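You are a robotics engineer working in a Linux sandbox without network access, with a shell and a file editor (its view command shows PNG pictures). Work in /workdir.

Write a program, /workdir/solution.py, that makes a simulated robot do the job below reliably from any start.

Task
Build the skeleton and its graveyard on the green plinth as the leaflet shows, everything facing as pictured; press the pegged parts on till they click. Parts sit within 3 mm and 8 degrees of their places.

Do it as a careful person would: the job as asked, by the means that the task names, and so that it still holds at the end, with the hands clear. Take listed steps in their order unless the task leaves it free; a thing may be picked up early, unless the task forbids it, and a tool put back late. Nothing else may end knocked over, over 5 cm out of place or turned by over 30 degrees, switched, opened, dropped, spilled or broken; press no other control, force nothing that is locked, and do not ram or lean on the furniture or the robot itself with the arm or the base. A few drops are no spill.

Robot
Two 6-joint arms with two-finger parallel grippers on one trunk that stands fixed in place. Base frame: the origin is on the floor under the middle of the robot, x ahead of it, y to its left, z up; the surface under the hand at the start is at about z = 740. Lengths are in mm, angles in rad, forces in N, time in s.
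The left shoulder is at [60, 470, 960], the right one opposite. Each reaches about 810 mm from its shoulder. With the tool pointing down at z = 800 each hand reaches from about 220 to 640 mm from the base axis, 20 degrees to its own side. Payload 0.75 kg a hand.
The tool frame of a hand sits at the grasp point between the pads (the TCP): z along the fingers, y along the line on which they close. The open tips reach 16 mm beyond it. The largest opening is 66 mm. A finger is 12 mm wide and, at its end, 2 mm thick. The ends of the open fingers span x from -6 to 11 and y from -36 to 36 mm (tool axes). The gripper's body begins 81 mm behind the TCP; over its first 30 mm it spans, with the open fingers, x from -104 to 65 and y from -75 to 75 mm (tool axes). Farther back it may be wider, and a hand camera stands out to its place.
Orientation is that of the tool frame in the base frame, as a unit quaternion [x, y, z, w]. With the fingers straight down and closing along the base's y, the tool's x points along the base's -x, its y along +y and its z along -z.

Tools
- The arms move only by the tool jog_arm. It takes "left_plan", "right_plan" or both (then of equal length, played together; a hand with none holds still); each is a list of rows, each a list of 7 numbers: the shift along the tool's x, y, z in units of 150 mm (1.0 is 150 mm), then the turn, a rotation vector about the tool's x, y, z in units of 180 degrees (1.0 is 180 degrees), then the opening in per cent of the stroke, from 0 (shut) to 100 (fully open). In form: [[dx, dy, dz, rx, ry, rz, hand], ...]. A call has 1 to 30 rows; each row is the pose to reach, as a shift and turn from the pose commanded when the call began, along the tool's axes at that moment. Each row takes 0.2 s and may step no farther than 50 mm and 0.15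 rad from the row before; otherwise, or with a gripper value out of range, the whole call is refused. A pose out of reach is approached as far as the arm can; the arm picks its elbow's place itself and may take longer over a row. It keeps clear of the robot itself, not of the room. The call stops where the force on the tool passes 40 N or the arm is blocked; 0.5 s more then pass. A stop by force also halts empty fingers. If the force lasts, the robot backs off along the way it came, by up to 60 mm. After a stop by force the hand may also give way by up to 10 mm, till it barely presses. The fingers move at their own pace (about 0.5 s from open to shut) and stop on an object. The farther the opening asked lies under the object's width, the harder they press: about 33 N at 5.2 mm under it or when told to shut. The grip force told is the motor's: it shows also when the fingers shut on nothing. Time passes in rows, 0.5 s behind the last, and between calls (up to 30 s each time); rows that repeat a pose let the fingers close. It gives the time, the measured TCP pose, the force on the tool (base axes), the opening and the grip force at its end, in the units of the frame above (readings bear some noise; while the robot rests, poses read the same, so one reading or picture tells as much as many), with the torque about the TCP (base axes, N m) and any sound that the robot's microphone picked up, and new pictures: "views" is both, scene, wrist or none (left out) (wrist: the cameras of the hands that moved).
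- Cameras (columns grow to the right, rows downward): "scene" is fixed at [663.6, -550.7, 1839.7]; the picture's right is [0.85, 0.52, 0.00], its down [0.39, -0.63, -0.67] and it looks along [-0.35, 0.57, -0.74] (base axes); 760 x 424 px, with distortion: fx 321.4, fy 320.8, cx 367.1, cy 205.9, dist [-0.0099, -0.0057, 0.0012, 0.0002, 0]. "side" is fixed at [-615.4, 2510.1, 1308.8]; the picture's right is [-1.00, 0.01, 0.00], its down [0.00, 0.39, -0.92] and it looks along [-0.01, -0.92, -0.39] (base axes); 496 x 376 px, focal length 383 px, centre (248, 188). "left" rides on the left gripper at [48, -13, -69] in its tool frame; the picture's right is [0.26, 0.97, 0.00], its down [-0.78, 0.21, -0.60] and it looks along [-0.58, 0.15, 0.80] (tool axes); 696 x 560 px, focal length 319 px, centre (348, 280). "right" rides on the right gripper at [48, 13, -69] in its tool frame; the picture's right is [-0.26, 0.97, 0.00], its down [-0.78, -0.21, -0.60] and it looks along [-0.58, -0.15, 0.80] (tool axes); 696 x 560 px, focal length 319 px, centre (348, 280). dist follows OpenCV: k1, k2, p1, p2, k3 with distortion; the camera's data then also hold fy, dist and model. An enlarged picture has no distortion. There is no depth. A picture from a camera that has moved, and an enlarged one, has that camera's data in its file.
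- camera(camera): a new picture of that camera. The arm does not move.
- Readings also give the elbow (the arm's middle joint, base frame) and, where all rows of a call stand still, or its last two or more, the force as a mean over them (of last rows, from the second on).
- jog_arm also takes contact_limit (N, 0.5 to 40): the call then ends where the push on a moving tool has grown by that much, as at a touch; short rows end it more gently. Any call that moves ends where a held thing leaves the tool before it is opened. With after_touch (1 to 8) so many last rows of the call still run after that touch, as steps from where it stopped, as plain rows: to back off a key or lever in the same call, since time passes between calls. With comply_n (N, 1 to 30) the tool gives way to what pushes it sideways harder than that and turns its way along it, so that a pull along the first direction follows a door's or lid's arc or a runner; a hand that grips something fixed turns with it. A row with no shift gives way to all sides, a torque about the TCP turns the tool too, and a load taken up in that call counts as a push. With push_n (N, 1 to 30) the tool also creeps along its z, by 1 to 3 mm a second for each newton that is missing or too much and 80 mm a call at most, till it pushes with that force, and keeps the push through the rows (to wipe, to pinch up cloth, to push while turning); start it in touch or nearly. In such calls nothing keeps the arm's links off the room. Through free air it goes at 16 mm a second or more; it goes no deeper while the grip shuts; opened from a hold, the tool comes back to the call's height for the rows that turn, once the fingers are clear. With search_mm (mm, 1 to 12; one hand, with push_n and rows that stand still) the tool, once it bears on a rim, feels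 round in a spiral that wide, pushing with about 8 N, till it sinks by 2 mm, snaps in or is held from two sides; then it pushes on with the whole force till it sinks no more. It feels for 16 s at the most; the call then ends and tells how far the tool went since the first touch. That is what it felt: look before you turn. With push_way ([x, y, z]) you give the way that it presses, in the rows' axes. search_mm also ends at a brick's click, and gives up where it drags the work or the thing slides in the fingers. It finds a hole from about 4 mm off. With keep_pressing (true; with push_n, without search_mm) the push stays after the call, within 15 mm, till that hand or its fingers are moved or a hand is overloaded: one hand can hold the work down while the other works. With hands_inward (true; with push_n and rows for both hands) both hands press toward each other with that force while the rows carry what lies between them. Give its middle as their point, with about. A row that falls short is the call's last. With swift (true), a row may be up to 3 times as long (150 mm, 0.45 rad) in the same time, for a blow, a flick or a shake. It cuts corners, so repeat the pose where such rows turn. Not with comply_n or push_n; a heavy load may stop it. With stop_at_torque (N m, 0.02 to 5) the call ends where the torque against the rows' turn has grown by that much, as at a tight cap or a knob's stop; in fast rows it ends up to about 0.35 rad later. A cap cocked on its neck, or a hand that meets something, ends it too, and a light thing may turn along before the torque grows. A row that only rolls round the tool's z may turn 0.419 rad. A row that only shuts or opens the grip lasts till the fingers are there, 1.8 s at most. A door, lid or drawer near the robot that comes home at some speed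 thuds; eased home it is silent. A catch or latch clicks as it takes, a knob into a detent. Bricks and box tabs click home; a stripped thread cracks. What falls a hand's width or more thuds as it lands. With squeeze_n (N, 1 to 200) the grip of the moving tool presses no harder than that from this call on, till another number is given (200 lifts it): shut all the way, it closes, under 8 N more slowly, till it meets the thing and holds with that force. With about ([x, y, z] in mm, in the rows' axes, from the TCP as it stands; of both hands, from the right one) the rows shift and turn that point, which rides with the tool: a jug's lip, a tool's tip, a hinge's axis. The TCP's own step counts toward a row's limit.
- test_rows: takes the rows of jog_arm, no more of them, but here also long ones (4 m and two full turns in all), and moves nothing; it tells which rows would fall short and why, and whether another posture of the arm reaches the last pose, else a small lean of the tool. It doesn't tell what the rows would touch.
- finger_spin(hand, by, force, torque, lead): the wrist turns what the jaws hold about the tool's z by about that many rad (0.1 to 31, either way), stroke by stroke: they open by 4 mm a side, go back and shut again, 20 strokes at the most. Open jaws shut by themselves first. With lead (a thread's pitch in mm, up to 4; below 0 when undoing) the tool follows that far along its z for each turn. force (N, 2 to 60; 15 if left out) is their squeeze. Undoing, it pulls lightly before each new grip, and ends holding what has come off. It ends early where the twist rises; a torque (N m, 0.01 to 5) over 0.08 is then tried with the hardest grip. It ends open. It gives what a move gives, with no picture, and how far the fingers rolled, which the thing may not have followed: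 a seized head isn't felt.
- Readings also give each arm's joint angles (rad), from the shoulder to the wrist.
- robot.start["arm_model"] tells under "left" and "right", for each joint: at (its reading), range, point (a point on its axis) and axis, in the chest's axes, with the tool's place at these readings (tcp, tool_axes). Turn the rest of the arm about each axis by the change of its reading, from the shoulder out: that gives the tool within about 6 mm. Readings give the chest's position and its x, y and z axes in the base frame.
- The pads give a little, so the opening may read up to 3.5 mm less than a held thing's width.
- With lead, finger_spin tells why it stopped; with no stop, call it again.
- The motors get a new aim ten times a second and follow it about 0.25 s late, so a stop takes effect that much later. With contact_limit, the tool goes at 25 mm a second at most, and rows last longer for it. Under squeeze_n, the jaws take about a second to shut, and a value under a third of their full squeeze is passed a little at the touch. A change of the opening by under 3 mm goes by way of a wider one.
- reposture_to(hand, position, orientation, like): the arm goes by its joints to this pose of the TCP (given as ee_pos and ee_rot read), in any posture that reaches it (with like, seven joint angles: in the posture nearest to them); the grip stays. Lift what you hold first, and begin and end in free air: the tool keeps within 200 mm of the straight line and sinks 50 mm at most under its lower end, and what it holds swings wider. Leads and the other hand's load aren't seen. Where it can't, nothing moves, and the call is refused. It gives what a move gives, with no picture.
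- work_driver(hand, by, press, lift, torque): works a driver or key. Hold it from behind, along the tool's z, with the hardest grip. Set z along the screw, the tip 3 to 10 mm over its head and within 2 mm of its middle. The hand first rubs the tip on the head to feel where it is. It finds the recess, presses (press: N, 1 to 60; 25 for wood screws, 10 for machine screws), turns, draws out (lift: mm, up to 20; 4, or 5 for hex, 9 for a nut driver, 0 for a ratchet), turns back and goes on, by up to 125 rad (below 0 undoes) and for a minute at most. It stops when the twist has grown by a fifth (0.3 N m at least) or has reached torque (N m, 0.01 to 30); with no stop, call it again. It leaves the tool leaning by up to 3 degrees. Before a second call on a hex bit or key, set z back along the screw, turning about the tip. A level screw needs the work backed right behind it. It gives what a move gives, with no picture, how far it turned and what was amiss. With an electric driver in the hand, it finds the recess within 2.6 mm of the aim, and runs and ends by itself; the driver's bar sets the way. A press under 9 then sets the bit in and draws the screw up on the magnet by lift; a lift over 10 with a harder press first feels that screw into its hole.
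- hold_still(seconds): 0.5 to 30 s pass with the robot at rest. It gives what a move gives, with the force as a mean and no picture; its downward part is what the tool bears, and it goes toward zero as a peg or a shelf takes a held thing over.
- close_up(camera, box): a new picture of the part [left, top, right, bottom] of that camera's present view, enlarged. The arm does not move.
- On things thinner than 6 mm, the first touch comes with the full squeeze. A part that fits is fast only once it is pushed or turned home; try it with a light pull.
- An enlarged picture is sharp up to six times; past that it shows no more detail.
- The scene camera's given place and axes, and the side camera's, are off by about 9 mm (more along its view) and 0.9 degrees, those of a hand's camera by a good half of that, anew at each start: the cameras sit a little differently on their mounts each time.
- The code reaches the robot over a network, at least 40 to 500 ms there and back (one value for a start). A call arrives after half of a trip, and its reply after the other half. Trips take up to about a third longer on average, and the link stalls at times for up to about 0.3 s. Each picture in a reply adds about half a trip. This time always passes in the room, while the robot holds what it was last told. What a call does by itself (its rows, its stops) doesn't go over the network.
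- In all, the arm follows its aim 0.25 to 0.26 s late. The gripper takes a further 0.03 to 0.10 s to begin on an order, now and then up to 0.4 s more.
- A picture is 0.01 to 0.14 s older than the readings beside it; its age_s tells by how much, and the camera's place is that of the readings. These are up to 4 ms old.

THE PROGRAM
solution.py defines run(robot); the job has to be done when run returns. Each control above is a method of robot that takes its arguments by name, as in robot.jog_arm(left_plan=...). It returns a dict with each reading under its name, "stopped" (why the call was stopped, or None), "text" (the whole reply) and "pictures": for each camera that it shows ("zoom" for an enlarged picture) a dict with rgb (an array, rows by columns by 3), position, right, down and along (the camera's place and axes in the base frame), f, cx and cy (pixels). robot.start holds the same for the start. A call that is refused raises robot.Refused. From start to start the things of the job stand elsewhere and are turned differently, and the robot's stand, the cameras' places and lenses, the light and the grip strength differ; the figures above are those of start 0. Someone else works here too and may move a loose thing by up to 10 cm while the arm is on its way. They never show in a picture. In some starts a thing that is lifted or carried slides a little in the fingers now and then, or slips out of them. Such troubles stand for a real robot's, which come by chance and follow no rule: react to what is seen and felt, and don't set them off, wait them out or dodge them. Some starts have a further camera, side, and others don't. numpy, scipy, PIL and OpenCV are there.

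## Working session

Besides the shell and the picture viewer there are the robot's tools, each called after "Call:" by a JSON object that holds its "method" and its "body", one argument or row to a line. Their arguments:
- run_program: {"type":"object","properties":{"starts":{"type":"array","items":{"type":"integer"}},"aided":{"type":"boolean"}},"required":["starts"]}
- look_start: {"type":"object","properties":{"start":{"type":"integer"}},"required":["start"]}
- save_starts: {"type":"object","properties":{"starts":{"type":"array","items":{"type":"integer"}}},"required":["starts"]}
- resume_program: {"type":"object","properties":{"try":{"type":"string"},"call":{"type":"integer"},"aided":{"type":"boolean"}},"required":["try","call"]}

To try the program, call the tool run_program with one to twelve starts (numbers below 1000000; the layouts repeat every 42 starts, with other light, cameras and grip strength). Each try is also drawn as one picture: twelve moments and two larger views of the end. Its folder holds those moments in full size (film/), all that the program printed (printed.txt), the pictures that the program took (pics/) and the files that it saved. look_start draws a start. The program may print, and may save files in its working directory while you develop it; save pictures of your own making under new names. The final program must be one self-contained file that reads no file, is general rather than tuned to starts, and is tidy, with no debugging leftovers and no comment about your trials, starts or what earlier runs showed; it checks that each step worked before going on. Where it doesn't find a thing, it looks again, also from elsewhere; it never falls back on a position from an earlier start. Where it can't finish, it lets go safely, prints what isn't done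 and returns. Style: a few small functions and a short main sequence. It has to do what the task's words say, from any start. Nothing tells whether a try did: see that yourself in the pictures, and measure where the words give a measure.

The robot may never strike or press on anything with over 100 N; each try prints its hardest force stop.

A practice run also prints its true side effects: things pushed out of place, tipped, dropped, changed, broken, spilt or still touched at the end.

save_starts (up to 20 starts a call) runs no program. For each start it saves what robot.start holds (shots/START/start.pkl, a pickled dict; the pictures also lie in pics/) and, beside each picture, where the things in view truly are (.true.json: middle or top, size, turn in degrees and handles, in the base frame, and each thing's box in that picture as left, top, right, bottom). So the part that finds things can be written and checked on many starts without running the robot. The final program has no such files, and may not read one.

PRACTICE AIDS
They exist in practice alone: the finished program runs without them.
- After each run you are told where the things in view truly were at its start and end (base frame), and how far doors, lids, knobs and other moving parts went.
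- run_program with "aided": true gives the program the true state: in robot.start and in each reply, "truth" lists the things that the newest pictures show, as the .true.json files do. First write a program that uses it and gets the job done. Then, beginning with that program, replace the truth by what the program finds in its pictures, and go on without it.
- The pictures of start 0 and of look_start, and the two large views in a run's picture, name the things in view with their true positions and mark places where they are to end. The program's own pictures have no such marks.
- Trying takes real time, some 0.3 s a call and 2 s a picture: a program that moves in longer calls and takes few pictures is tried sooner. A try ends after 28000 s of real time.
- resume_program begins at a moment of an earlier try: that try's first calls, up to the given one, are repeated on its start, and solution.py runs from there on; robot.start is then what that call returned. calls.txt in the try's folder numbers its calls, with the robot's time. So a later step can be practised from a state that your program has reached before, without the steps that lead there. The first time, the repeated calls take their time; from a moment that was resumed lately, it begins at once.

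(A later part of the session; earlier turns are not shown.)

```bash
cd /workdir; cat src/h_hands.py
```

```text
# ---------------------------------------------------------------- taking and setting down

def locate(table, arm, thing):
    """Measures where a thing that rests on the table is, with all that it bears."""
    borne = table.borne_by(thing)
    view = close_look(arm, np.concatenate([part.corners for part in borne]), 60)
    if thing.name in TOPS:
        fit = track(view, joined(borne, thing.T), thing.T, 25, STANDING, table.others(*borne))
    else:
        fit = recognise(table, view, thing, thing.turned(thing.T), 25)
    log('  locate', thing.name, fit.score, fit.length / thing.shape.radius, twist(inv(thing.T) @ fit.T) * D)
    arm.robot.note('fit', name=thing.name, T=fit.T)  # DEV
    if fit.score < 0.45 or fit.length < 2 * thing.shape.radius:
        raise Lost(thing)
    thing.put(rested(table, view, thing, fit.T))


def locate_held(arm, part):
    """Measures where the part that the other hand holds is."""
    giver, view = arm.other, close_look(arm, part.corners, 40)
    swung = [giver.tool @ pose(PAD, Y * angle) @ pose(-PAD) @ part.place for angle in rad(np.arange(-24, 25, 8))]
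    fit = search(view, part.shape, swung, 15, TUMBLED, [hand(giver.tool, giver.width + 3)], view.camera[:3, :2].T, keep=10, blur=5)[0]
    log('  locate held', part.name, fit.score, fit.length / part.shape.radius, twist(inv(part.T) @ fit.T) * D)
    arm.robot.note('fit', name=part.name, T=fit.T)  # DEV
    if fit.score < 0.35:
        raise Lost(part)
    part.put(inv(giver.tool) @ fit.T, giver)


def sighted(table, arm, part, T):
    """The part's pose as the hand's camera sees it, near T."""
    things = [*table.others(part), hand(arm.other.tool, arm.other.width + 3)]
    things = [Thing(other.shape, T @ inv(part.T) @ other.T) for other in things]
    view = close_look(arm, apply(T, part.shape.corners), 18)
    fit = search(view, part.shape, [T], 4, STANDING if upright(T) else (4, 4, 4, 0.03, 0.03, 0.03), things, keep=3, blur=5)[0]
    log('  sighted', part.name, fit.score, twist(inv(T) @ fit.T) * D)
    arm.robot.note('fit', name=part.name, T=fit.T)  # DEV
    if fit.score < 0.33:
        raise Lost(part)
    return lowered(view, fit.T, (apply(fit.T, part.shape.middle) - part.middle)[2])


def pinched(H, grasp):
    """The part's pose H in the hand, once the pads have centred and squared it."""
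    off = twist(pose(-PAD) @ H @ grasp.T @ pose(PAD)) * [1, 0, 1, 0, 1, 0]
    return nudged(pose(PAD), off) @ pose(-PAD) @ inv(grasp.T)


def take(table, part, arm, grasp, goal=None):
    """Grips the part and lifts it a little, or takes it over from the other hand; the goal is a seat that the grasp suits."""
    arm.opening, arm.grasp, arm.goal, planned = grasp.opening, grasp, goal, part.T @ grasp.T
    offered = part.base is arm.other
    arm.travel(planned @ pose(-Z * ((110 if part.name == 'plinth' else 65) + 15 * (table.setbacks % 3))))
    if offered:
        locate_held(arm, part)
    else:
        locate(table, arm, part.stack[-1])
    moved = twist(inv(planned) @ part.T @ grasp.T)
    if norm(moved[:3]) > 18 or norm(moved[3:]) > rad(12):
        raise Trouble(f'the {part.name} stands otherwise than was thought')
    T = sighted(table, arm, part, part.T)
    arm.move(T @ grasp.T @ pose(-Z * 24), 2)
    T = sighted(table, arm, part, T)
    low = not (offered or upright(T))
    table.shunned.append(planned)
    arm.move(raised(T, -1.5 * low) @ grasp.T, 1, pace=10, free=not low)
    H = pinched(inv(arm.tool) @ T, grasp)
    arm.grip(0)
    log('  width', arm.width, grasp.width, twist(H @ grasp.T)[:3])
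    if abs(arm.width - grasp.width + 1.5) > 3.5:
        raise Lost(part)
    table.shunned.pop()
    arm.held, arm.origin = part, T
    part.put(H, arm)
    if offered:
        let_go(arm.other)
    else:
        arm.move(raised(arm.tool, 8 if part.name == 'plinth' else 18), pace=4, free=False)


def let_go(arm):
    arm.held = None
    arm.grip(min(OPEN, arm.grasp.width + 8))
    arm.move(arm.tool @ pose(-Z * 45), pace=10, free=False)


def low_way(table, arm, goal):
    """Joint readings that carry the held part over the goal, as low as the things on the way allow."""
    part, start = arm.held, level(arm.held.T)
    turn, shift = twist(inv(start) @ goal)[5], goal[:3, 3] - start[:3, 3]
    for height, angle, lag in product((8, 35, 60, 85), (turn, turn - 2 * np.pi * np.sign(turn)), (1, 0.5, 2)):
        shares = eased(max(norm(shift) / 10, abs(angle) / 0.07, 1))
        poses = [pose(shift * s + Z * height) @ start @ pose(turn=Z * angle * s ** lag) @ inv(part.place) for s in [0, *shares]]
        path = arm.line(arm.tool, poses[0], 8) + [arm.aim(T) for T in poses]
        if (min(slack(arm.side, T) for T in poses) > 0.04 and abs(np.diff(path, axis=0)).max() < 0.5
                and gap(np.concatenate([apply(T, arm.points) for T in poses]), table.others(part)) > 10 and arm.allows(path)):
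            log('  low way', height, angle, lag)
            return path


def set_down(table, arm, goal):
    """Puts the held part down on the table at the goal."""
    part = arm.held
    path = low_way(table, arm, goal) if part.name == 'plinth' else None
    if path:
        arm.follow(path, free=False)
    else:
        arm.travel(raised(goal, 14) @ inv(part.place))
    arm.move(raised(goal, 7) @ inv(part.place), 1.5, pace=8)
    arm.move(raised(goal, -2.5) @ inv(part.place), pace=2, free=False)
    log('  set down', twist(inv(goal) @ part.T) * D)
    part.put(goal)
    let_go(arm)


def free_goals(table, part, reserved=()):
    """Goals on the mat, off the part's place: upright and best facing forward if it can stand, and as it lies if it has fallen."""
    forward_facing = [T[:3, 0] for T in part.alike(flat(0, 0, 0, FORWARD))]
    goals = [(T, cost + 1 - max(forward_facing @ T[:3, 0])) for T, cost in table.spots(part, np.eye(4), reserved) if part.name in PEGGED]
    goals += [(T, cost + 5) for T, cost in table.spots(part, part.T, reserved) if not upright(T)]
    return [(T, cost) for T, cost in goals if apart(part.T, T, 50) > 30]


def ferry(table, part, goals, limit=np.inf):
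    """Takes a part to one of the goals on the table; tells whether a hand could."""
    plan = table.plan(part, table_grasps(part), goals, limit) if goals else None
    if plan:
        arm, grasp, goal = plan
        take(table, part, arm, grasp)
        set_down(table, arm, goal)
    return bool(plan)


def make_room(table, part):
    """Takes one of the loose parts away from round a part that no hand can get at."""
    zone = Thing(Shape([drum(170, 170, 0, 80)], step=50), level(part.T))
    loose = [thing for thing in table.others(part) if thing.name in PEGGED and not thing.base and gap(thing.middle[None], [zone]) < 0]
    loose.sort(key=lambda thing: norm(thing.middle - part.middle))
    if not any(ferry(table, thing, free_goals(table, thing, [zone])) for thing in loose):
        raise Trouble(f'no hand can get at the {part.name}')


def hand_over(table, part, seats):
    """Picks a fallen part up and passes it to the other hand, which stands it up or keeps it for its seat; tells whether it could."""
    stands = part.name in PEGGED
    goals = [T for y in (200, -200) for T, _ in table.spots(part, np.eye(4), near=(330, y))[:8:2]] if stands else seats[:2]
    table.park(*table.arms)
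    if part.base in table.arms:
        givers = [Hold(0, part.base, part.base.grasp._replace(T=inv(part.place)), part.T)]
    else:
        givers = table.holds(part, table_grasps(part), [part.T])
    plan = table.plan_handover(part, givers, goals)
    if not plan:
        return False
    giver, taker, meeting = plan
    if not giver.arm.held:
        take(table, part, giver.arm, giver.grasp)
    giver.arm.travel(meeting @ inv(part.place))
    take(table, part, taker.arm, taker.grasp, None if stands else taker.T)
    taker.arm.origin = taker.T
    table.park(giver.arm)
    if stands:
        set_down(table, taker.arm, taker.T)
    return True


# ---------------------------------------------------------------- fitting a part to its seat

def watching_pose(table, watcher, worker, seat, entry):
    """A pose from which the free arm's camera sees the seat well, from another side than the working hand's."""
    things, joint = table.others(worker.held), apply(seat, Z * entry)
    low = seat @ pose(Z * entry) @ inv(worker.held.place) if worker.held else worker.tool
    blocks, busy = [*things, DECK, hand(low, worker.width + 4)], worker.body(raised(low, -entry)) + worker.body(raised(low, 35))
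    marks = apply(seat, np.r_[box(16, 16, 2, entry + 2), rim(16, 16, entry + 12)])
    own, ranked = unit(joint - (low @ worker.nominal)[:3, 3]), []
    for distance, slope, azimuth in product((210, 270, 340, 420), rad([45, 60, 72]), rad(np.arange(0, 360, 15))):
        way = slanted(azimuth, slope)
        eye = joint - way * distance
        if norm(eye - SHOULDER[watcher.side]) < 720 and way[1] * watcher.outward < 0.1 and gap(eye[None], [DECK], 40) > 39:
            hidden = np.any([t.shape.hides(apply(inv(t.T), marks), apply(inv(t.T), eye)) for t in blocks], axis=0)
            hidden = hidden.mean() + DECK.shape.hides(apply(inv(DECK.T), marks - Z * 45), apply(inv(DECK.T), eye)).mean() / 3
            tried = sum(way @ other > 0.93 for other in table.tried)
            ranked.append((distance / 200 + 4 * hidden + 3 * (own @ way) ** 2 - slope + 2 * tried, distance, way, azimuth))
    for cost, distance, way, azimuth in sorted(ranked, key=FIRST):
        poses = [tool_looking_at(watcher, joint, distance, way, azimuth + roll) for roll in rad(np.arange(0, 360, 30))]
        for T in sorted(poses, key=lambda T: abs(joints(watcher.side, T)[[3, 5]]).sum()):
            points = apply(T, hand_points(OPEN))
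            if (slack(watcher.side, T) > 0.12 and room(points - Z * 18, things) > 11 and gap(points, things) > 25
                    and elbow_room(T, things) > 20 and room(points, [DECK, *table.neighbours, *table.leaflets]) > 11
                    and gap(watcher.limb(T), busy, 41) > 40 and watcher.way(T, 12)):
                log('  watch', cost, distance, way, joints(watcher.side, T))
                table.tried.append(way)
                return T
    raise Trouble('no hand can watch the seat')


class Fitting:
    """A held part near its seat, as the cameras of both hands see it."""

    def __init__(self, table, arm, base, seat):
        self.table, self.arm, self.watcher, self.part = table, arm, arm.other, arm.held
        self.base, self.seat, self.entry = base, seat, ENTRY[arm.held.name]
        self.built = table.borne_by(base.stack[-1])
        self.bases, self.model, self.inside = {arm: base.T}, joined(self.built, base.T), False
        self.anchor = self.part.place  # the pose in the hand that was last made sure of

    @property
    def offset(self):
        """The part's pose in the frame of its seat."""
        return inv(self.bases[self.arm] @ self.seat) @ self.part.T

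    @property
    def point(self):
        return self.part.T[:3, 3]

    @property
    def height(self):
        return self.offset[2, 3]

    def within(self, height, aside):
        """Whether the part has clicked, or is so near to its seat."""
        return self.arm.clicked or (-2.5 < self.height < height and norm(self.offset[:2, 3]) < aside)

    def tool_at(self, height):
        return self.bases[self.arm] @ self.seat @ pose(Z * height) @ inv(self.part.place)

    def miss(self, height):
        """The shift, in the base's axes, that brings the part to that height over its seat."""
        return apply(self.bases[self.arm] @ self.seat, Z * height) - self.point

    def hover(self, height):
        if norm(twist(self.offset)[3:]) > rad(1.5) or norm(self.miss(height)) > 7:
            self.arm.move(self.tool_at(height + 1), pace=3)
        for _ in range(4):
            if not -1 < self.height - height < 1.5:
                self.arm.nudge(self.point, self.miss(height), [0, 1, 4])

    def aim(self):
        """Moves sideways till the shoulder alone would lower the part into the mouth of its seat."""
        for k in range(7):
            miss, fall = self.miss(self.entry - 0.5), self.arm.levers(self.point)[:, 1]
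            miss -= fall * miss[2] / fall[2]
            if norm(miss) < 0.5 + 0.08 * k:
                break
            self.arm.nudge(self.point, 0.85 * miss, [0, 4])
        log('    aimed', k, self.offset[:3, 3], norm(miss))

    def dip(self):
        """Lowers the part by the shoulder, with a few newtons at most."""
        arm, lever = self.arm, -self.arm.levers(self.point)[2, 1]
        for force in (0, 4, 6, 8):
            command, lead = arm.command.copy(), max(force * lever / STIFFNESS[1], (self.height - self.entry + 2.5) / lever)
            command[1] = arm.q[1] + arm.bias[1] + arm.band[1] + lead
            arm.ramp(command)
            log('    dip', force, self.offset[:3, 3])
            if self.height < self.entry - 2.2 or arm.clicked:
                break

    def peck(self):
        """One try at the mouth of the seat."""
        self.hover(self.entry + 2.5)
        self.aim()
        self.measure()
        if norm(twist(self.offset)[3:]) < rad(7):
            self.aim()
            self.dip()
            self.inside = self.within(self.entry - 2.2, 3)
            self.measure()

    def press(self):
        """Pushes the part home: a pegged one till it clicks, while any other is kept lightly pressed."""
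        arm, pegged = self.arm, self.part.name in PEGGED
        if not arm.clicked:
            arm.nudge(self.point, self.miss(0), [0, 1, 4], free=False)
        for force in (2, 4, 6, 8, 11) + (14, 17) * pegged:
            if arm.clicked or (not pegged and force > 2 and self.height < 0.9) or self.height < -3 or norm(self.offset[:2, 3]) > 4:
                break
            arm.push(self.point, -Z * force)
            log('    press', force, twist(self.offset) * D, arm.force, arm.width)
        arm.push(self.point, -Z * (0 if pegged else 1.5))
        log('    relaxed', twist(self.offset) * D)

    def work_in(self):
        """Pecks and presses till the part is home; tells whether it is."""
        for _ in range(5):
            if self.inside:
                self.press()
                self.measure()
                if self.within(1.5, 3.5):
                    return True
            self.peck()

    def blocks(self, eye, tool):
        """What may hide the work from that hand's camera, apart from the work itself."""
        shift = self.bases[eye] @ inv(self.base.T)
        things = [Thing(thing.shape, shift @ thing.T) for thing in self.table.others(self.part, *self.built)]
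        return things + [DECK, hand(tool, self.arm.width + 3)] * (eye is self.watcher)

    def lock_on(self, eye, radius):
        """Finds the whole work roughly in a wide picture; tells whether it did."""
        guess = self.bases.setdefault(eye, self.bases[self.arm])
        view = close_look(eye, apply(guess, self.model.corners), 10 + radius)
        hidden = self.blocks(eye, self.arm.tool) + [self.part]
        fit = track(view, self.model, guess, radius, (6, 6, 6, 0.02, 0.02, 0.05), hidden, view.camera[:3, :2].T)
        log('  lock', eye.side, fit.score, fit.length, twist(inv(guess) @ fit.T) * D)
        eye.robot.note('fit', name=self.base.name, T=fit.T)  # DEV
        found = fit.score > 0.35 and fit.length > 150
        if found:
            self.bases[eye] = fit.T
        return found

    def measure(self, radius=3):
        """Finds the seat and the held part in the pictures of both hands."""
        arm, part, base = self.arm, self.part, self.base
        loose = np.array([radius / 2] * 3 + [0.015, 0.015, 0.03])
        state = Filter(np.r_[loose, 2, 0.8, 2, 0.02, 0.06, 0.02, loose])

        def poses(x):
            """The base and the held part as the working hand's camera finds them, and both as the watcher's does."""
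            own, far = nudged(self.bases[arm], x), nudged(self.bases[self.watcher], x[12:])
            held = arm.tool @ nudged(pose(PAD), x[6:]) @ pose(-PAD) @ self.anchor
            return own, held, far, far @ inv(own) @ held

        def find(view, j, shape, radius, things, floor):
            """Corrects the state by the shape at pose j; gives the length of the edges that served."""
            guess = poses(state.x)[j]
            guesses = {1: [guess, arm.tool @ pinched(inv(arm.tool) @ guess, arm.grasp)], 3: [guess @ inv(self.anchor) @ part.place]}
            fits = search(view, shape, guesses.get(j, [guess]), radius, SEATED, things, view.camera[:3, :2].T, keep=3, blur=5)
            fit = max(fits, key=lambda fit: fit.convincing)
            if j == 3 and fit.score < 0.5:
                swung = [poses(state.x + angle * np.eye(18)[10])[j] for angle in rad(np.arange(-30, 31, 6))]
                other = search(view, shape, swung, 12, (3, 3, 3, 0.05, 0.05, 0.05), things, axes=view.camera[:3, :2].T, keep=8, blur=5)[0]
                log('    swung', fit.score, other.score, twist(inv(guess) @ other.T) * D)
                if other.score > max(0.42, fit.score + 0.08):
                    fit, state.P[6:12, 6:12] = other, np.diag([8, 0.8, 8, 0.02, 0.3, 0.02]) ** 2
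            good = fit.convincing and state.update(lambda x: twist(inv(fit.T) @ poses(x)[j]), fit.noise(view, [floor] * 3 + [0.008] * 3))
            scores.append(f'{fit.score:.2f}' + ('' if good else '!'))  # DEV
            if shape is not self.model: arm.robot.note('fit', j=j, name=part.name if j % 2 else base.name, T=fit.T, guess=guess, back=int(j < 2 and 2 in views))  # DEV
            return good * fit.length

        def around(j, shape, k):
            """All that may hide a thing from the camera that poses j and j + 1 are for."""
            now = poses(state.x)
            built = [Thing(thing.shape, now[j] @ inv(base.T) @ thing.T) for thing in self.built if k and thing.shape is not shape]
            return blocks[j] + built + [Thing(part.shape, now[j + 1])] * (shape is not part.shape)

        views, blocks, found, start = {}, {}, {}, arm.tool
        scores = []  # DEV
        for j, eye in ((0, arm), (2, self.watcher)):
            T, held = poses(state.x)[j:j + 2]
            near = apply(T @ self.seat, box(70, 70, -25, 0))
            views[j], blocks[j] = close_look(eye, np.r_[apply(held, part.shape.corners), near], 6), self.blocks(eye, held @ inv(self.anchor))
            found[j] = find(views[j], j, self.model, radius, around(j, self.model, 0), 1)
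            found[j] += find(views[j], j, base.shape, 1.5, around(j, base.shape, 1), 0.2)
        if self.height < self.entry + 1.5:
            arm.listen()
            if apart(start, arm.tool, 50) > 1:
                log('  crept', twist(inv(start) @ arm.tool) * D)
                return self.measure(radius + 1)
        for j, reach in ((2, radius + 2), (0, 2)):
            found[j + 1] = find(views[j], j + 1, part.shape, reach, around(j, part.shape, 1), 0.2)
        self.bases[arm], held, self.bases[self.watcher], _ = poses(state.x)
        part.put(inv(arm.tool) @ held, arm)
        log('  measure', twist(self.offset) * D, 'dH', state.x[6:12] * D, 'dB', state.x[:3], state.x[12:15], *scores)
        if not (found[2] and found[3] and (found[0] or found[1])):
            raise Trouble(f'the {part.name} and its seat cannot be made out')
        if found[1] > 40 or apart(self.anchor, part.place, 40) > 5:
            self.anchor = part.place
        self.inside = self.within(self.entry - 1.4, 1.6) or self.within(self.entry - 3.5, 3.5)

    def insert(self):
        """Brings the part over its seat and works it in, watched from one side after the other; tells whether it is in."""
        arm, watcher = self.arm, self.watcher
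        arm.travel(self.tool_at(self.entry + 35 + 15 * (self.table.setbacks % 3)))
        if not self.lock_on(arm, 25):
            raise Lost(self.base.stack[-1])
        arm.move(self.tool_at(self.entry + 18), 2, pace=10)
        arm.clicked, watcher.opening = False, OPEN
        for _ in range(3):
            try:
                watcher.travel(watching_pose(self.table, watcher, arm, self.base.T @ self.seat, self.entry))
                if self.lock_on(watcher, 25):
                    self.measure(6)
                    self.anchor = self.part.place
                    if self.work_in():
                        return True
            except Trouble as trouble:
                log('  TROUBLE in insert:', trouble)
                if arm.emptied or (arm.unsure or watcher.unsure) and not self.inside:
                    raise
                if arm.clicked or arm.unsure or watcher.unsure:
                    return True
        if self.inside:
            arm.move(self.tool_at(2), pace=2, free=False)
            self.press()
        return self.inside

    def check(self, eye):
        """Whether that hand's camera finds the part, let go of, in its seat."""
        self.lock_on(eye, 6)
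        T = self.bases[eye] @ self.seat
        view = close_look(eye, np.r_[apply(T, self.part.shape.corners), apply(T, box(70, 70, -25, 0))], 6)
        things = [Thing(thing.shape, self.bases[eye] @ inv(self.base.T) @ thing.T) for thing in self.built]
        hidden = self.blocks(eye, self.arm.tool)
        base = track(view, self.base.shape, self.bases[eye], 4, STANDING, hidden + [Thing(self.part.shape, T)], view.camera[:3, :2].T)
        T, axes = base.T @ self.seat, view.camera[:3, :2].T
        near = search(view, self.part.shape, [T], 3, SEATED, hidden + things, axes, keep=3, blur=5)[0]
        far = track(view, self.part.shape, T, 12, (4, 4, 4, 0.05, 0.05, 0.08), hidden + things, axes)
        near_by, far_by = (norm(np.cross((fit.T - T)[:3, 3], unit((view.camera - T)[:3, 3]))) for fit in (near, far))
        log('  check', eye.side, base.score, near.score, near.length, near_by, twist(inv(T) @ near.T) * D, 'far', far.score, far.length, far_by)
        self.arm.robot.note('placed', name=self.part.name, T=near.T)  # DEV
        return near.score > 0.33 and near_by < 2.5 and upright(inv(T) @ near.T) and (far_by < 5 or far.score < near.score)


def fit_in(table, arm, base, seat):
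    """Puts the held part into its seat on the base."""
    part, plinth = arm.held, base.stack[-1]
    seats = [inv(base.T) @ T for T in part.alike(base.T @ seat)]
    fitting = Fitting(table, arm, base, min(seats, key=lambda T: norm(twist(inv(arm.goal) @ base.T @ T)[3:])))
    part.seats.append((seat, base))
    if not fitting.insert():
        arm.goal = None if part.name in PEGGED else arm.goal
        raise Trouble(f'the {part.name} would not go in')
    part.put(seat, base)
    plinth.put(level(fitting.bases[arm] @ inv(base.T) @ plinth.T))
    let_go(arm)
    if not (fitting.check(arm.other) or fitting.check(arm)):
        with suppress(Trouble):
            arm.other.travel(watching_pose(table, arm.other, arm, part.T, 0))
        if not fitting.check(arm.other):
            raise Lost(part)
```

```bash
cd /workdir; cat src/i_main.py src/y_dev.py dev/m10.py dev/logw.py dev/common.py; cat src/d_arm.py
```

```text
# ---------------------------------------------------------------- the job

def clear_hands(table):
    """Notes what has slipped out of the fingers, opens those that hold nothing, and takes the hands aside."""
    for arm in table.arms:
        if arm.emptied:
            table.lost.append(arm.held)
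            arm.held.put(level(arm.held.T))
            arm.held = None
    for arm in table.arms:
        if not arm.held and not arm.opening:
            let_go(arm)
    table.park(*table.arms)


def put_down_loads(table):
    for arm in table.arms:
        if arm.held:
            set_down(table, arm, table.free_goal(arm))


def recover(table):
    """Gets the hands clear after a trouble, and looks for what was lost."""
    clear_hands(table)
    while table.lost:
        thing = table.lost[0]
        if thing.base in table.arms:
            put_down_loads(table)
        if thing.name in TOPS:
            find_large(table, thing, (view for _, view in tour(table, thing.T[:2, 3], 0.8 * (table.setbacks % 3 - 1))))
        else:
            find_again(table, thing)
        table.lost = [other for other in table.lost if other is not thing]


def insist(table, step, *details):
    """Repeats a step till it tells that it is done."""
    trouble, table.tried, table.shunned, table.setbacks = None, [], [], 0
    for _ in range(16):
        try:
            if trouble:
                recover(table)
            trouble = None
            if step(table, *details):
                return
        except (Trouble, table.arms[0].robot.Refused) as error:
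            log('TROUBLE', repr(error))
            trouble, table.setbacks = error, table.setbacks + 1
            table.lost += error.args if isinstance(error, Lost) else []
    raise trouble or Trouble('the tries ran out')


def bring_plinth(table):
    """Sets the plinth where both hands reach and see it well, after clearing that place."""
    put_down_loads(table)
    plinth, = table.named('plinth')
    holders = [thing for thing in table.things if thing.name in PACKED]
    stations = [flat(max(310, table.mat[0, 0] + 65) + dx, dy, TABLE, FORWARD) for dx in (0, -20) for dy in (0, 20, -20, 40, -40)]
    station = Thing(PLINTH, max(stations, key=lambda T: gap(apply(T, PLINTH.some), holders, 20)))
    off = twist(inv(station.T) @ plinth.T)
    blockers = [thing for thing in table.things if thing.name in PEGGED and gap(thing.corners, [station]) < 15]
    if norm(off[:2]) < 20 and abs(off[5]) < rad(8):
        return True
    if blockers:
        if not any(ferry(table, thing, free_goals(table, thing, [station])) for thing in blockers):
            make_room(table, blockers[0])
    elif not ferry(table, plinth, [(station.T, 0)]):
        make_room(table, plinth)


def fetch(table, part, seats):
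    """Gets the part into a hand that can take it to one of the seats, or at least to a handier place."""
    fallen = not upright(part.base.origin if part.base in table.arms else part.T)
    if fallen and not part.base and ferry(table, part, [goal for goal in free_goals(table, part) if upright(goal[0])], 12):
        return
    if fallen and hand_over(table, part, seats):
        return
    put_down_loads(table)
    limit = 5 if part.name in PEGGED and part not in table.ferried else np.inf
    plan = table.plan(part, [] if fallen else seat_grasps(part), [(T, 0) for T in seats], limit)
    if plan:
        return take(table, part, *plan)
    table.ferried.append(part)
    if table.ferried.count(part) % 3 == 0 or not ferry(table, part, free_goals(table, part)):
        make_room(table, part)


def add_part(table, part, base, seat):
    """Takes the next step toward the part's seat on the base; tells whether it is there."""
    if part.base in table.arms and part.base.goal is not None:
        fit_in(table, part.base, base, seat)
    elif part.base is not base:
        fetch(table, part, part.alike(base.T @ seat))
    return part.base is base


def build(table, todo):
    insist(table, survey)
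    insist(table, bring_plinth)
    while todo:
        name, base, seat = todo[0]
        checkpoint(table, name, todo)  # DEV
        part = next(part for part in table.named(name) if part.stack[-1].name != 'plinth')
        insist(table, add_part, part, table.named(base)[0], seat)
        todo.pop(0)


def run(robot):
    table, todo = Table(robot), list(STEPS)
    try:
        build(table, todo)
    except Exception as error:
        print(f'Stopped by {error!r}. Not built in:', ', '.join(name for name, _, _ in todo))
    for step in (clear_hands, put_down_loads, clear_hands):
        with suppress(Trouble, robot.Refused):
            step(table)


_out = open('out.txt', 'w')
np.set_printoptions(precision=1, suppress=True, linewidth=220)


def log(*a):
    print(*[round(float(x), 2) if isinstance(x, (float, np.floating)) else x for x in a], file=_out, flush=True)


def said(reply):
    return ' | '.join(l for l in reply['text'].split('\n') if l and not l.startswith(('left_', 'right_', 'chest', 'clock')))[:400]

D = np.array([1, 1, 1, 57.3, 57.3, 57.3])

def run(robot):
    import traceback
    global survey, bring_plinth
    robot = Logged(robot); robot.t0 = _time.time()
    robot.n = globals().get('N0', 0)
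    if 'STATE' in globals():
        table, todo = restore(robot, STATE)
        survey, bring_plinth = (lambda t: 0), (lambda t: True)
    else:
        table, todo = Table(robot), list(STEPS)
    try:
        build(table, todo)
        table.park(*table.arms)
    except BaseException as e:
        log(traceback.format_exc()); print('FAILED', repr(e))
    print('left', len(todo), 'real', round(_time.time() - robot.t0))
    robot.camera(camera='scene')
import pickle as _pk, cv2 as _cv2, time as _time
class Logged:
    """Development wrapper: records every call and reply."""
    def __init__(s,robot):
        s._r=robot; s.start=robot.start; s.Refused=robot.Refused; s._f=open('log.pkl','wb'); s.n=0; s._put('start',{},robot.start)
    def _put(s,name,kw,r):
        q=dict(r); q['pictures']={c:{**p,'rgb':_cv2.imencode('.jpg',p['rgb'],[_cv2.IMWRITE_JPEG_QUALITY,97,_cv2.IMWRITE_JPEG_SAMPLING_FACTOR,_cv2.IMWRITE_JPEG_SAMPLING_FACTOR_444])[1]} for c,p in r.get('pictures',{}).items()}
        _pk.dump((name,kw,q),s._f); s._f.flush()
    def note(s,what,**kw):
        _pk.dump(('note',dict(what=what,**kw),{}),s._f); s._f.flush()
    def __getattr__(s,name):
        def call(**kw):
            if _time.time()-s.t0>5200 and name!='camera': raise KeyboardInterrupt('time')
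            r=getattr(s._r,name)(**kw); s.n+=1; s._put(name,kw,r); return r
        return call

def things(reply):
    t = reply['truth']
    return t['things'] if isinstance(t, dict) else t

def true_pose(t):
    return flat(*t['centre'][:2], t['foot_top_z'][0], rad(t['yaw']))

NAMES = {'gravestone': 'gravestone', 'grave cross': 'cross', 'picket fence': 'fence', 'toy candle': 'candle', 'top hat': 'hat', 'leg bone': 'leg', 'graveyard plinth': 'plinth',
         'arm bone': 'arm', 'backbone': 'backbone', 'pelvis': 'pelvis', 'ribcage': 'ribcage', 'grinning skull': 'skull', 'raven': 'raven', 'grinning pumpkin': 'pumpkin'}

def checkpoint(table, label, todo):
    robot = table.arms[0].robot
    arms = [(a.command, a.bias, a.band, a.unsure, a.opening, a.nominal) for a in table.arms]
    th = [(t.name, t.place, table.things.index(t.base) if t.base else None) for t in table.things]
    cal = table.arms[0].calibration
    robot.note('state', label=label, n=robot.n, state=(cal.x, cal.P, arms, th, table.mat, len(todo)))
    log('=====', label.upper(), 'call', robot.n, 'real', round(_time.time() - robot.t0))

def restore(robot, state):
    x, P, arms, th, mat, left = state
    robot.start['pictures'] = {s: robot.camera(camera=s)['pictures'][s] for s in ('left', 'right')}
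    table = Table(robot); table.lay_out(mat)
    cal = table.arms[0].calibration; cal.x, cal.P = x, P
    for a, s in zip(table.arms, arms): a.command, a.bias, a.band, a.unsure, a.opening, a.nominal = s
    table.things = [Part(n, T) for n, T, _ in th]
    for t, (_, _, b) in zip(table.things, th):
        if b is not None: t.base = table.things[b]
    robot.note('cal', x=cal.x, P=cal.P)
    return table, STEPS[len(STEPS) - left:]


# ---------------------------------------------------------------- the arms

UPPER_ARM, FOREARM, HAND = 305.9, 300.0, 199.7
SHOULDER = {'left': np.array([60, 470, 960.0]), 'right': np.array([60, -470, 960.0])}
FLANGE = pose(X * HAND, Y * np.pi / 2)
STIFFNESS = np.array([43, 265, 227, 10.4, 37.1, 10.4]) * 1000  # N mm / rad
DEAD_BAND = rad([0.29, 0.78, 0.5, 0.15, 0.12, 0.35])
SAG = rad([0, -1.15, -0.58, 0, 0.1, 0])
LEAST_MOVE = np.array([0.6, 1.2, 1.5, 2, 1, 3]) / 1000
OPEN = 66.0
PAD = np.array([3, 0, 9.0])


def joint_frames(side, q):
    steps = zip((SHOULDER[side], 0 * X, UPPER_ARM * X, FOREARM * X, 0 * X, 0 * X), (Z, Y, Y, X, Y, X), q)
    T, frames = np.eye(4), []
    for shift, axis, angle in steps:
        T = T @ pose(shift, axis * angle)
        frames.append((T[:3, 3], T[:3, :3] @ axis))
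    return frames, T @ FLANGE


def forward(side, q):
    return joint_frames(side, q)[1]


def joints(side, T):
    """The joint angles for a tool pose, elbow up; beyond reach, those of the stretched arm."""
    d = T[:3, 3] - HAND * T[:3, 2] - SHOULDER[side]
    span, waist, rise = norm(d), np.arctan2(d[1], d[0]), np.arctan2(d[2], norm(d[:2]))
    up = rise + np.arccos(min(1, (span ** 2 + UPPER_ARM ** 2 - FOREARM ** 2) / (2 * span * UPPER_ARM)))
    fore = rise - np.arccos(min(1, (span ** 2 - UPPER_ARM ** 2 + FOREARM ** 2) / (2 * span * FOREARM)))
    M = (pose(turn=Y * fore) @ pose(turn=-Z * waist) @ T @ inv(FLANGE))[:3, :3]
    return np.array([waist, -up, up - fore, np.arctan2(M[1, 0], -M[2, 0]), np.arccos(np.clip(M[0, 0], -1, 1)),
                     np.arctan2(M[0, 1], M[0, 2])])


def stride(side, a, b, shift, turn):
    """How many steps of that size the tool needs between two postures."""
    poses = [forward(side, a + (b - a) * s) for s in np.linspace(0, 1, 2 if abs(b - a).max() < 0.2 else 9)]
    steps = np.array([twist(inv(P) @ Q) for P, Q in zip(poses, poses[1:])])
    return len(steps) * max(norm(steps[:, :3], axis=1).max() / shift, norm(steps[:, 3:], axis=1).max() / turn)


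def eased(steps):
    """Shares of a way of so many steps that start and end gently."""
    share = np.cumsum([0.5] + [1.0] * int(np.ceil(steps - 1)) + [0.5, 0.25, 0.1])
    return share / share[-1]


class Filter:
    """A Kalman filter whose state starts at zero."""

    def __init__(self, spread):
        self.x, self.P = np.zeros(len(spread)), np.diag(np.square(spread))

    def update(self, miss, noise, gate=40):
        """Corrects the state so that miss(state) gets small; refuses what does not fit the rest."""
        x = self.x
        for _ in range(3):
            r = miss(x)
            H = np.array([(miss(x + 1e-5 * e) - r) / 1e-5 for e in np.eye(len(x))]).T
            r = r + H @ (self.x - x)
            S = H @ self.P @ H.T + noise
            gain = self.P @ H.T @ inv(S)
            x = self.x - gain @ r
        self.surprise = r @ inv(S) @ r
        if self.surprise < gate:
            self.x, self.P = x, self.P - gain @ S @ gain.T
        return self.surprise < gate


class Calibration(Filter):
    """The joints' errors, the cameras' mounts, and the place of the plinth that serves as a gauge."""

    first = {'left': 0, 'right': 20}

    def __init__(self):
        self.forget()

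    def forget(self):
        arm = np.r_[rad([2, 2, 2, 3, 3, 3]), rad([1, 0.5, 0.5, 0.7, 0.7, 0.3]), rad([0.7, 0.5]), [7] * 3, [0.008] * 3]
        super().__init__(np.r_[arm, arm, 0, 0, 0])

    def errors(self, side, q, x=None):
        """True joint angles less those read: offsets, errors of scale, and sag."""
        e = (self.x if x is None else x)[self.first[side]:]
        middle = np.array([-0.8 * np.sign(SHOULDER[side][1]), -0.9, 1.2, 0, 1.3, 0])
        reach = np.cos(q[1]) + np.cos(q[1] + q[2]) - 1.5
        return e[:6] + e[6:12] * (q - middle) + np.r_[0, e[12:14] * reach, 0, 0, 0]

    def mount(self, side, x=None):
        e = (self.x if x is None else x)[self.first[side] + 14:]
        return pose(e[:3], e[3:6])

    def camera(self, side, q, nominal, x=None):
        return forward(side, q + self.errors(side, q, x)) @ self.mount(side, x) @ nominal

    def plinth(self, x=None):
        e = (self.x if x is None else x)[40:]
        return flat(e[0], e[1], TABLE, e[2])

    def expect_plinth(self, T):
        self.x[40:], self.P[40:, 40:] = (T[0, 3], T[1, 3], heading(T)), np.diag([40, 40, 0.2]) ** 2


def finger_solids(width):
    blade = np.array([[x, y, z] for z, xs, ys in ((16, (-2.0, 7.9), (0, 1.1)), (-38, (-22.7, 17.8), (5.85, 27.6)))
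                      for x in xs for y in ys])
    root = np.r_[blade[4:], [[-29, 8, -58], [-29, 31, -58]], ring(11, 7, (20, -54))[:, [0, 2, 1]],
                 ring(11, 31, (20, -54))[:, [0, 2, 1]]]
    return [(V + Y * width / 2) * [1, s, 1] for V in (blade, root) for s in (1, -1)]


BODY = [box(169, 156, -160, -81, (-19.5, 0)), box(46, 70, -81, -52, (52, 0)), box(70, 70, -235, -160)]
BODY_POINTS = np.r_[Shape(BODY, step=25).points, grid(72, 24) + [-19.5, 0, -81], [[52, 0, -52]]]
WAKE = Shape([box(169, 156, -230, -81, (-19.5, 0)), BODY[1]], step=500)
FINGER_POINTS = Shape(finger_solids(0)[::2], step=5).points


def finger_points(width):
    finger = FINGER_POINTS + Y * width / 2
    return np.r_[finger, finger * [1, -1, 1]]


def hand_points(width):
    """Points all over the fingers and the body of the hand, in the tool's frame."""
    return np.r_[finger_points(width), BODY_POINTS]


def hand(T, width):
    return Thing(Shape(finger_solids(width) + BODY, step=50), T)


def links(side, T):
    """Points round the upper arm, and round the forearm, at this tool pose."""
    frames = joint_frames(side, joints(side, T))[0]
    return [(np.linspace(frames[k][0], frames[k + 1][0], 8)[:, None] + box(64, 64, -32, 32)).reshape(-1, 3) for k in (1, 2)]


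def slack(side, T):
    """How far the nearest joint stays from its limit at this tool pose."""
    q = joints(side, T)
    return min(q[2] - 0.35, q[1] + 1.95, 2 * (-0.15 - q[1]), 1.6 - abs(q[3]), q[4] - 0.25, 2.2 - q[4], 3.05 - abs(q[5]))


class Arm:
    """One arm with its hand and camera. To the part that it holds it is the base."""
    stack = []

    def __init__(self, robot, side, table):
        self.robot, self.side, self.table, self.calibration = robot, side, table, table.calibration
        self.outward = np.sign(SHOULDER[side][1])
        self.home = flat(330, 400 * self.outward, 1030) @ DOWN
        self.read(robot.start)
        self.command, self.bias, self.band, self.unsure = self.q + SAG, SAG, DEAD_BAND, True
        self.opening, self.clicked = OPEN, False
        self.held = self.grasp = self.origin = self.goal = None
        self.nominal = inv(forward(side, self.q)) @ camera_pose(robot.start['pictures'][side])
        self.blank = View(robot.start['pictures'][side], None)

    def read(self, reply):
        T = pose(reply[self.side + '_ee_pos'])
        T[:3, :3] = Rotation.from_quat(reply[self.side + '_ee_rot']).as_matrix()
        self.reply, self.q = reply, joints(self.side, T)
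        self.width, self.force = reply[self.side + '_width'], np.array(reply[self.side + '_contact_force'])

    @property
    def tool(self):
        """Where the tool truly is."""
        return self.truly(self.q)

    T = tool

    @property
    def points(self):
        """The hand and what it holds, in the tool's frame."""
        points = hand_points(self.opening or self.width)
        return np.r_[points, apply(self.held.place, self.held.shape.some)] if self.held else points

    @property
    def emptied(self):
        """Whether the fingers have shut where there should be a part between them."""
        return self.held and self.width < self.grasp.width / 2 - 1

    @property
    def other(self):
        return self.table.arms[self is self.table.arms[0]]

    def limb(self, T):
        """Points on the arm, the hand and its load at this tool pose."""
        return np.concatenate([apply(T, self.points), *links(self.side, T)])

    def body(self, T):
        """The arm and the hand at this tool pose, as things."""
        return [hand(T, (self.opening or self.width) + 4), Thing(Shape(links(self.side, T), step=200), np.eye(4))]

    def truly(self, q):
        return forward(self.side, q + self.calibration.errors(self.side, q))

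    def aim(self, T):
        """The joint readings at which the tool truly is at T."""
        q = joints(self.side, T)
        return q - self.calibration.errors(self.side, q - self.calibration.errors(self.side, q))

    def rows(self, commands):
        back, steps = inv(forward(self.side, self.command)), [np.zeros(6)]
        for q in commands:
            step = twist(back @ forward(self.side, q))
            if norm(step[3:] - steps[-1][3:]) > np.pi:
                step[3:] -= 2 * np.pi * unit(step[3:])
            steps.append(step)
        return {self.side + '_plan': [[*(step / np.repeat([150, np.pi], 3)).tolist(), 100 * self.opening / OPEN]
                                      for step in steps[1:]]}

    def allows(self, path):
        """Whether the robot would let the arm go through these joint readings."""
        some = np.linspace(0, len(path) - 1, min(len(path), 30)).round().astype(int)
        text = self.robot.test_rows(**self.rows([path[i] + SAG for i in some]))['text']
        if 'would fall short' in text: log('   refused', text.split('(')[1][:70])  # DEV
        return 'would fall short' not in text

    def play(self, commands, **options):
        """Plays joint commands as rows."""
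        commands = [a + (b - a) * s for a, b in zip([self.command] + commands, commands)
                    for s in np.linspace(0, 1, max(1, int(np.ceil(stride(self.side, a, b, 47, 0.14)))) + 1)[1:]]
        for k in range(0, len(commands), 30):
            self.read(self.robot.jog_arm(**self.rows(commands[k:k + 30]), **options))
            self.command = commands[k:k + 30][-1]
            self.clicked |= 'snap' in self.reply['text']
            if 'heard' in self.reply['text']: log('    ', said(self.reply).split(']', 1)[-1])  # DEV
            if self.reply['stopped'] or 'out of reach' in self.reply['text']:
                log('STOP', self.reply['stopped'], self.q, self.force, said(self.reply))
                self.command, self.bias, self.unsure = self.q + (0 if self.reply['stopped'] else SAG), SAG, True
                raise Trouble(self.reply['stopped'] or 'the arm could not get there')
            if self.emptied:
                raise Trouble(f'the {self.held.name} slipped out')

    def settle(self):
        """After a stop the commanded pose is not known; this sets it anew, in free air."""
        T = forward(self.side, self.q + SAG)
        self.read(self.robot.reposture_to(hand=self.side, position=T[:3, 3].tolist(),
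                                          orientation=Rotation.from_matrix(T[:3, :3]).as_quat().tolist()))
        self.command, self.bias, self.unsure = joints(self.side, T), SAG, False

    def follow(self, path, free=True):
        """Goes through joint readings, leading each moving joint by its friction; in free air it learns the sag."""
        steps = np.diff([self.q, *path], axis=0)
        moving, lead, commands = abs(steps).sum(0) > LEAST_MOVE, np.zeros(6), []
        for q, step in zip(path, steps):
            lead = np.where(moving & (abs(step) > 1e-4), np.sign(step), lead)
            commands.append(q + self.bias + lead * self.band)
        self.play([np.where(moving, q, self.command) for q in commands + commands[-1:] * 2 + [path[-1] + self.bias]])
        if free:
            short = moving * (path[-1] - self.q)
            self.bias = (self.bias + 0.35 * short).clip(SAG - 0.025, SAG + 0.025)
            self.band = (self.band + 0.2 * short * lead).clip(0.7 * DEAD_BAND, 1.3 * DEAD_BAND)
            if abs(path[-1] - self.q).max() > 0.05:
                log('HELD BACK', path[-1] - self.q, said(self.reply))
                raise Trouble('something held the arm back')

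    def levers(self, point):
        """How a point in the hand moves with each joint."""
        return np.transpose([np.cross(axis, point - origin) for origin, axis in joint_frames(self.side, self.q)[0]])

    def nudge(self, point, shift, which, free=True):
        """Shifts a point in the hand a little by as few joints as will do, since each sticks and slips."""
        step = np.zeros(6)
        step[which] = np.linalg.solve(self.levers(point)[:len(which), which], shift[:len(which)])
        self.follow([self.q + step * s for s in eased(norm(shift) / 2.5)[:-1]] + [self.q + step], free)

    def ramp(self, command):
        self.play([self.command + (command - self.command) * s for s in (0.3, 0.55, 0.75, 0.9, 1, 1)])

    def push(self, point, force):
        """Leads the springy joints by as much as exerts that force at the point."""
        lead = force @ self.levers(point) / STIFFNESS
        self.ramp(self.q + self.bias + lead + self.band * np.tanh(2 * lead / self.band))

    def line(self, start, end, pace):
        """Joint readings on the straight way between two tool poses."""
        turn = twist(inv(start) @ end)[3:]
        shift = end[:3, 3] - start[:3, 3]
        steps = eased(max(norm(shift) / pace, norm(turn) / min(0.1, pace / 100)))
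        return [self.aim(pose(shift * s) @ start @ pose(turn=turn * s)) for s in steps]

    def move(self, T, within=None, pace=30.0, at=PAD, free=True):
        """Goes straight to T, and corrects till the point at (in the tool's frame) is within so many mm."""
        self.follow(self.line(self.tool, T, pace), free)
        for _ in range(4):
            if within and norm(apply(self.tool, at) - apply(T, at)) > within:
                self.follow([self.aim(T)])

    def above(self, T, floor):
        """T raised till the hand and its load are above the floor, and drawn in as far as the reach asks."""
        T = raised(T, max(0, floor - apply(T, self.points)[:, 2].min()))
        while joints(self.side, T)[2] < 0.4:
            T = pose(2 * unit((SHOULDER[self.side] - T[:3, 3] + HAND * T[:3, 2]) * [1, 1, 0])) @ T
        return T

    def routes(self, T):
        """Joint readings that go up, across clear of all things, and down to T, clear of the other arm; the lowest first."""
        start, things, other = self.tool, self.table.others(self.held) + self.table.leaflets, self.other.body(self.other.tool)
        berth = min(25, gap(self.limb(start), other) - 3, gap(self.limb(T), other) - 3)
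        for floor in TABLE + np.arange(110, 350, 20):
            up, over = self.above(start, floor), self.above(T, floor)
            a, b = self.aim(up), self.aim(over)
            across = [a + (b - a) * s for s in eased(stride(self.side, a, b, 40, 0.12))]
            swept = np.concatenate([apply(self.truly(q), self.points) for q in across])
            if swept[:, 2].min() > TABLE + 95 and gap(swept, things, 16) > 15:
                rise, sink = (self.line(P, Q, 25) if abs(P - Q).max() > 0.1 else [] for P, Q in ((start, up), (over, T)))
                if gap(np.concatenate([self.limb(self.truly(q)) for q in rise + across + sink]), other) > max(5, berth):
                    yield rise + across + sink

    def way(self, T, margin=0):
        """A route to T that the robot allows, with a margin toward itself, if there is one."""
        end = self.aim(pose(-(X + Z) * margin) @ T)
        return next((route for route in islice(self.routes(T), 0, 5, 2) if self.allows(route + [end])), None)

    def travel(self, T):
        if self.unsure:
            self.follow(self.line(self.tool, self.above(self.tool, TABLE + 120), 20), free=False)
            self.settle()
        path = self.way(T)
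        if not path:
            raise Trouble('there is no free way for the arm')
        self.follow(path)

    def grip(self, opening, **options):
        self.opening = opening
        self.play([self.command] * 3, **options)

    def listen(self):
        """Takes in what has been heard since the last move."""
        self.play([self.command])

    @property
    def sight(self):
        """The camera's present view, without a picture."""
        view = copy(self.blank)
        view.camera = self.calibration.camera(self.side, self.q, self.nominal)
        return view

    def look(self, box=None):
        if box is None:
            picture = self.robot.camera(camera=self.side)['pictures'][self.side]
        else:
            picture = self.robot.close_up(camera=self.side, box=[int(b) for b in box])['pictures']['zoom']
        return self.view(picture)

    def view(self, picture):
        q = joints(self.side, camera_pose(picture) @ inv(self.nominal))
        view = View(picture, self.calibration.camera(self.side, q, self.nominal))
        view.q = q
        view.free[view.mask(finger_solids(self.width), inv(self.calibration.mount(self.side) @ self.nominal), 4)] = 0
        return view
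```

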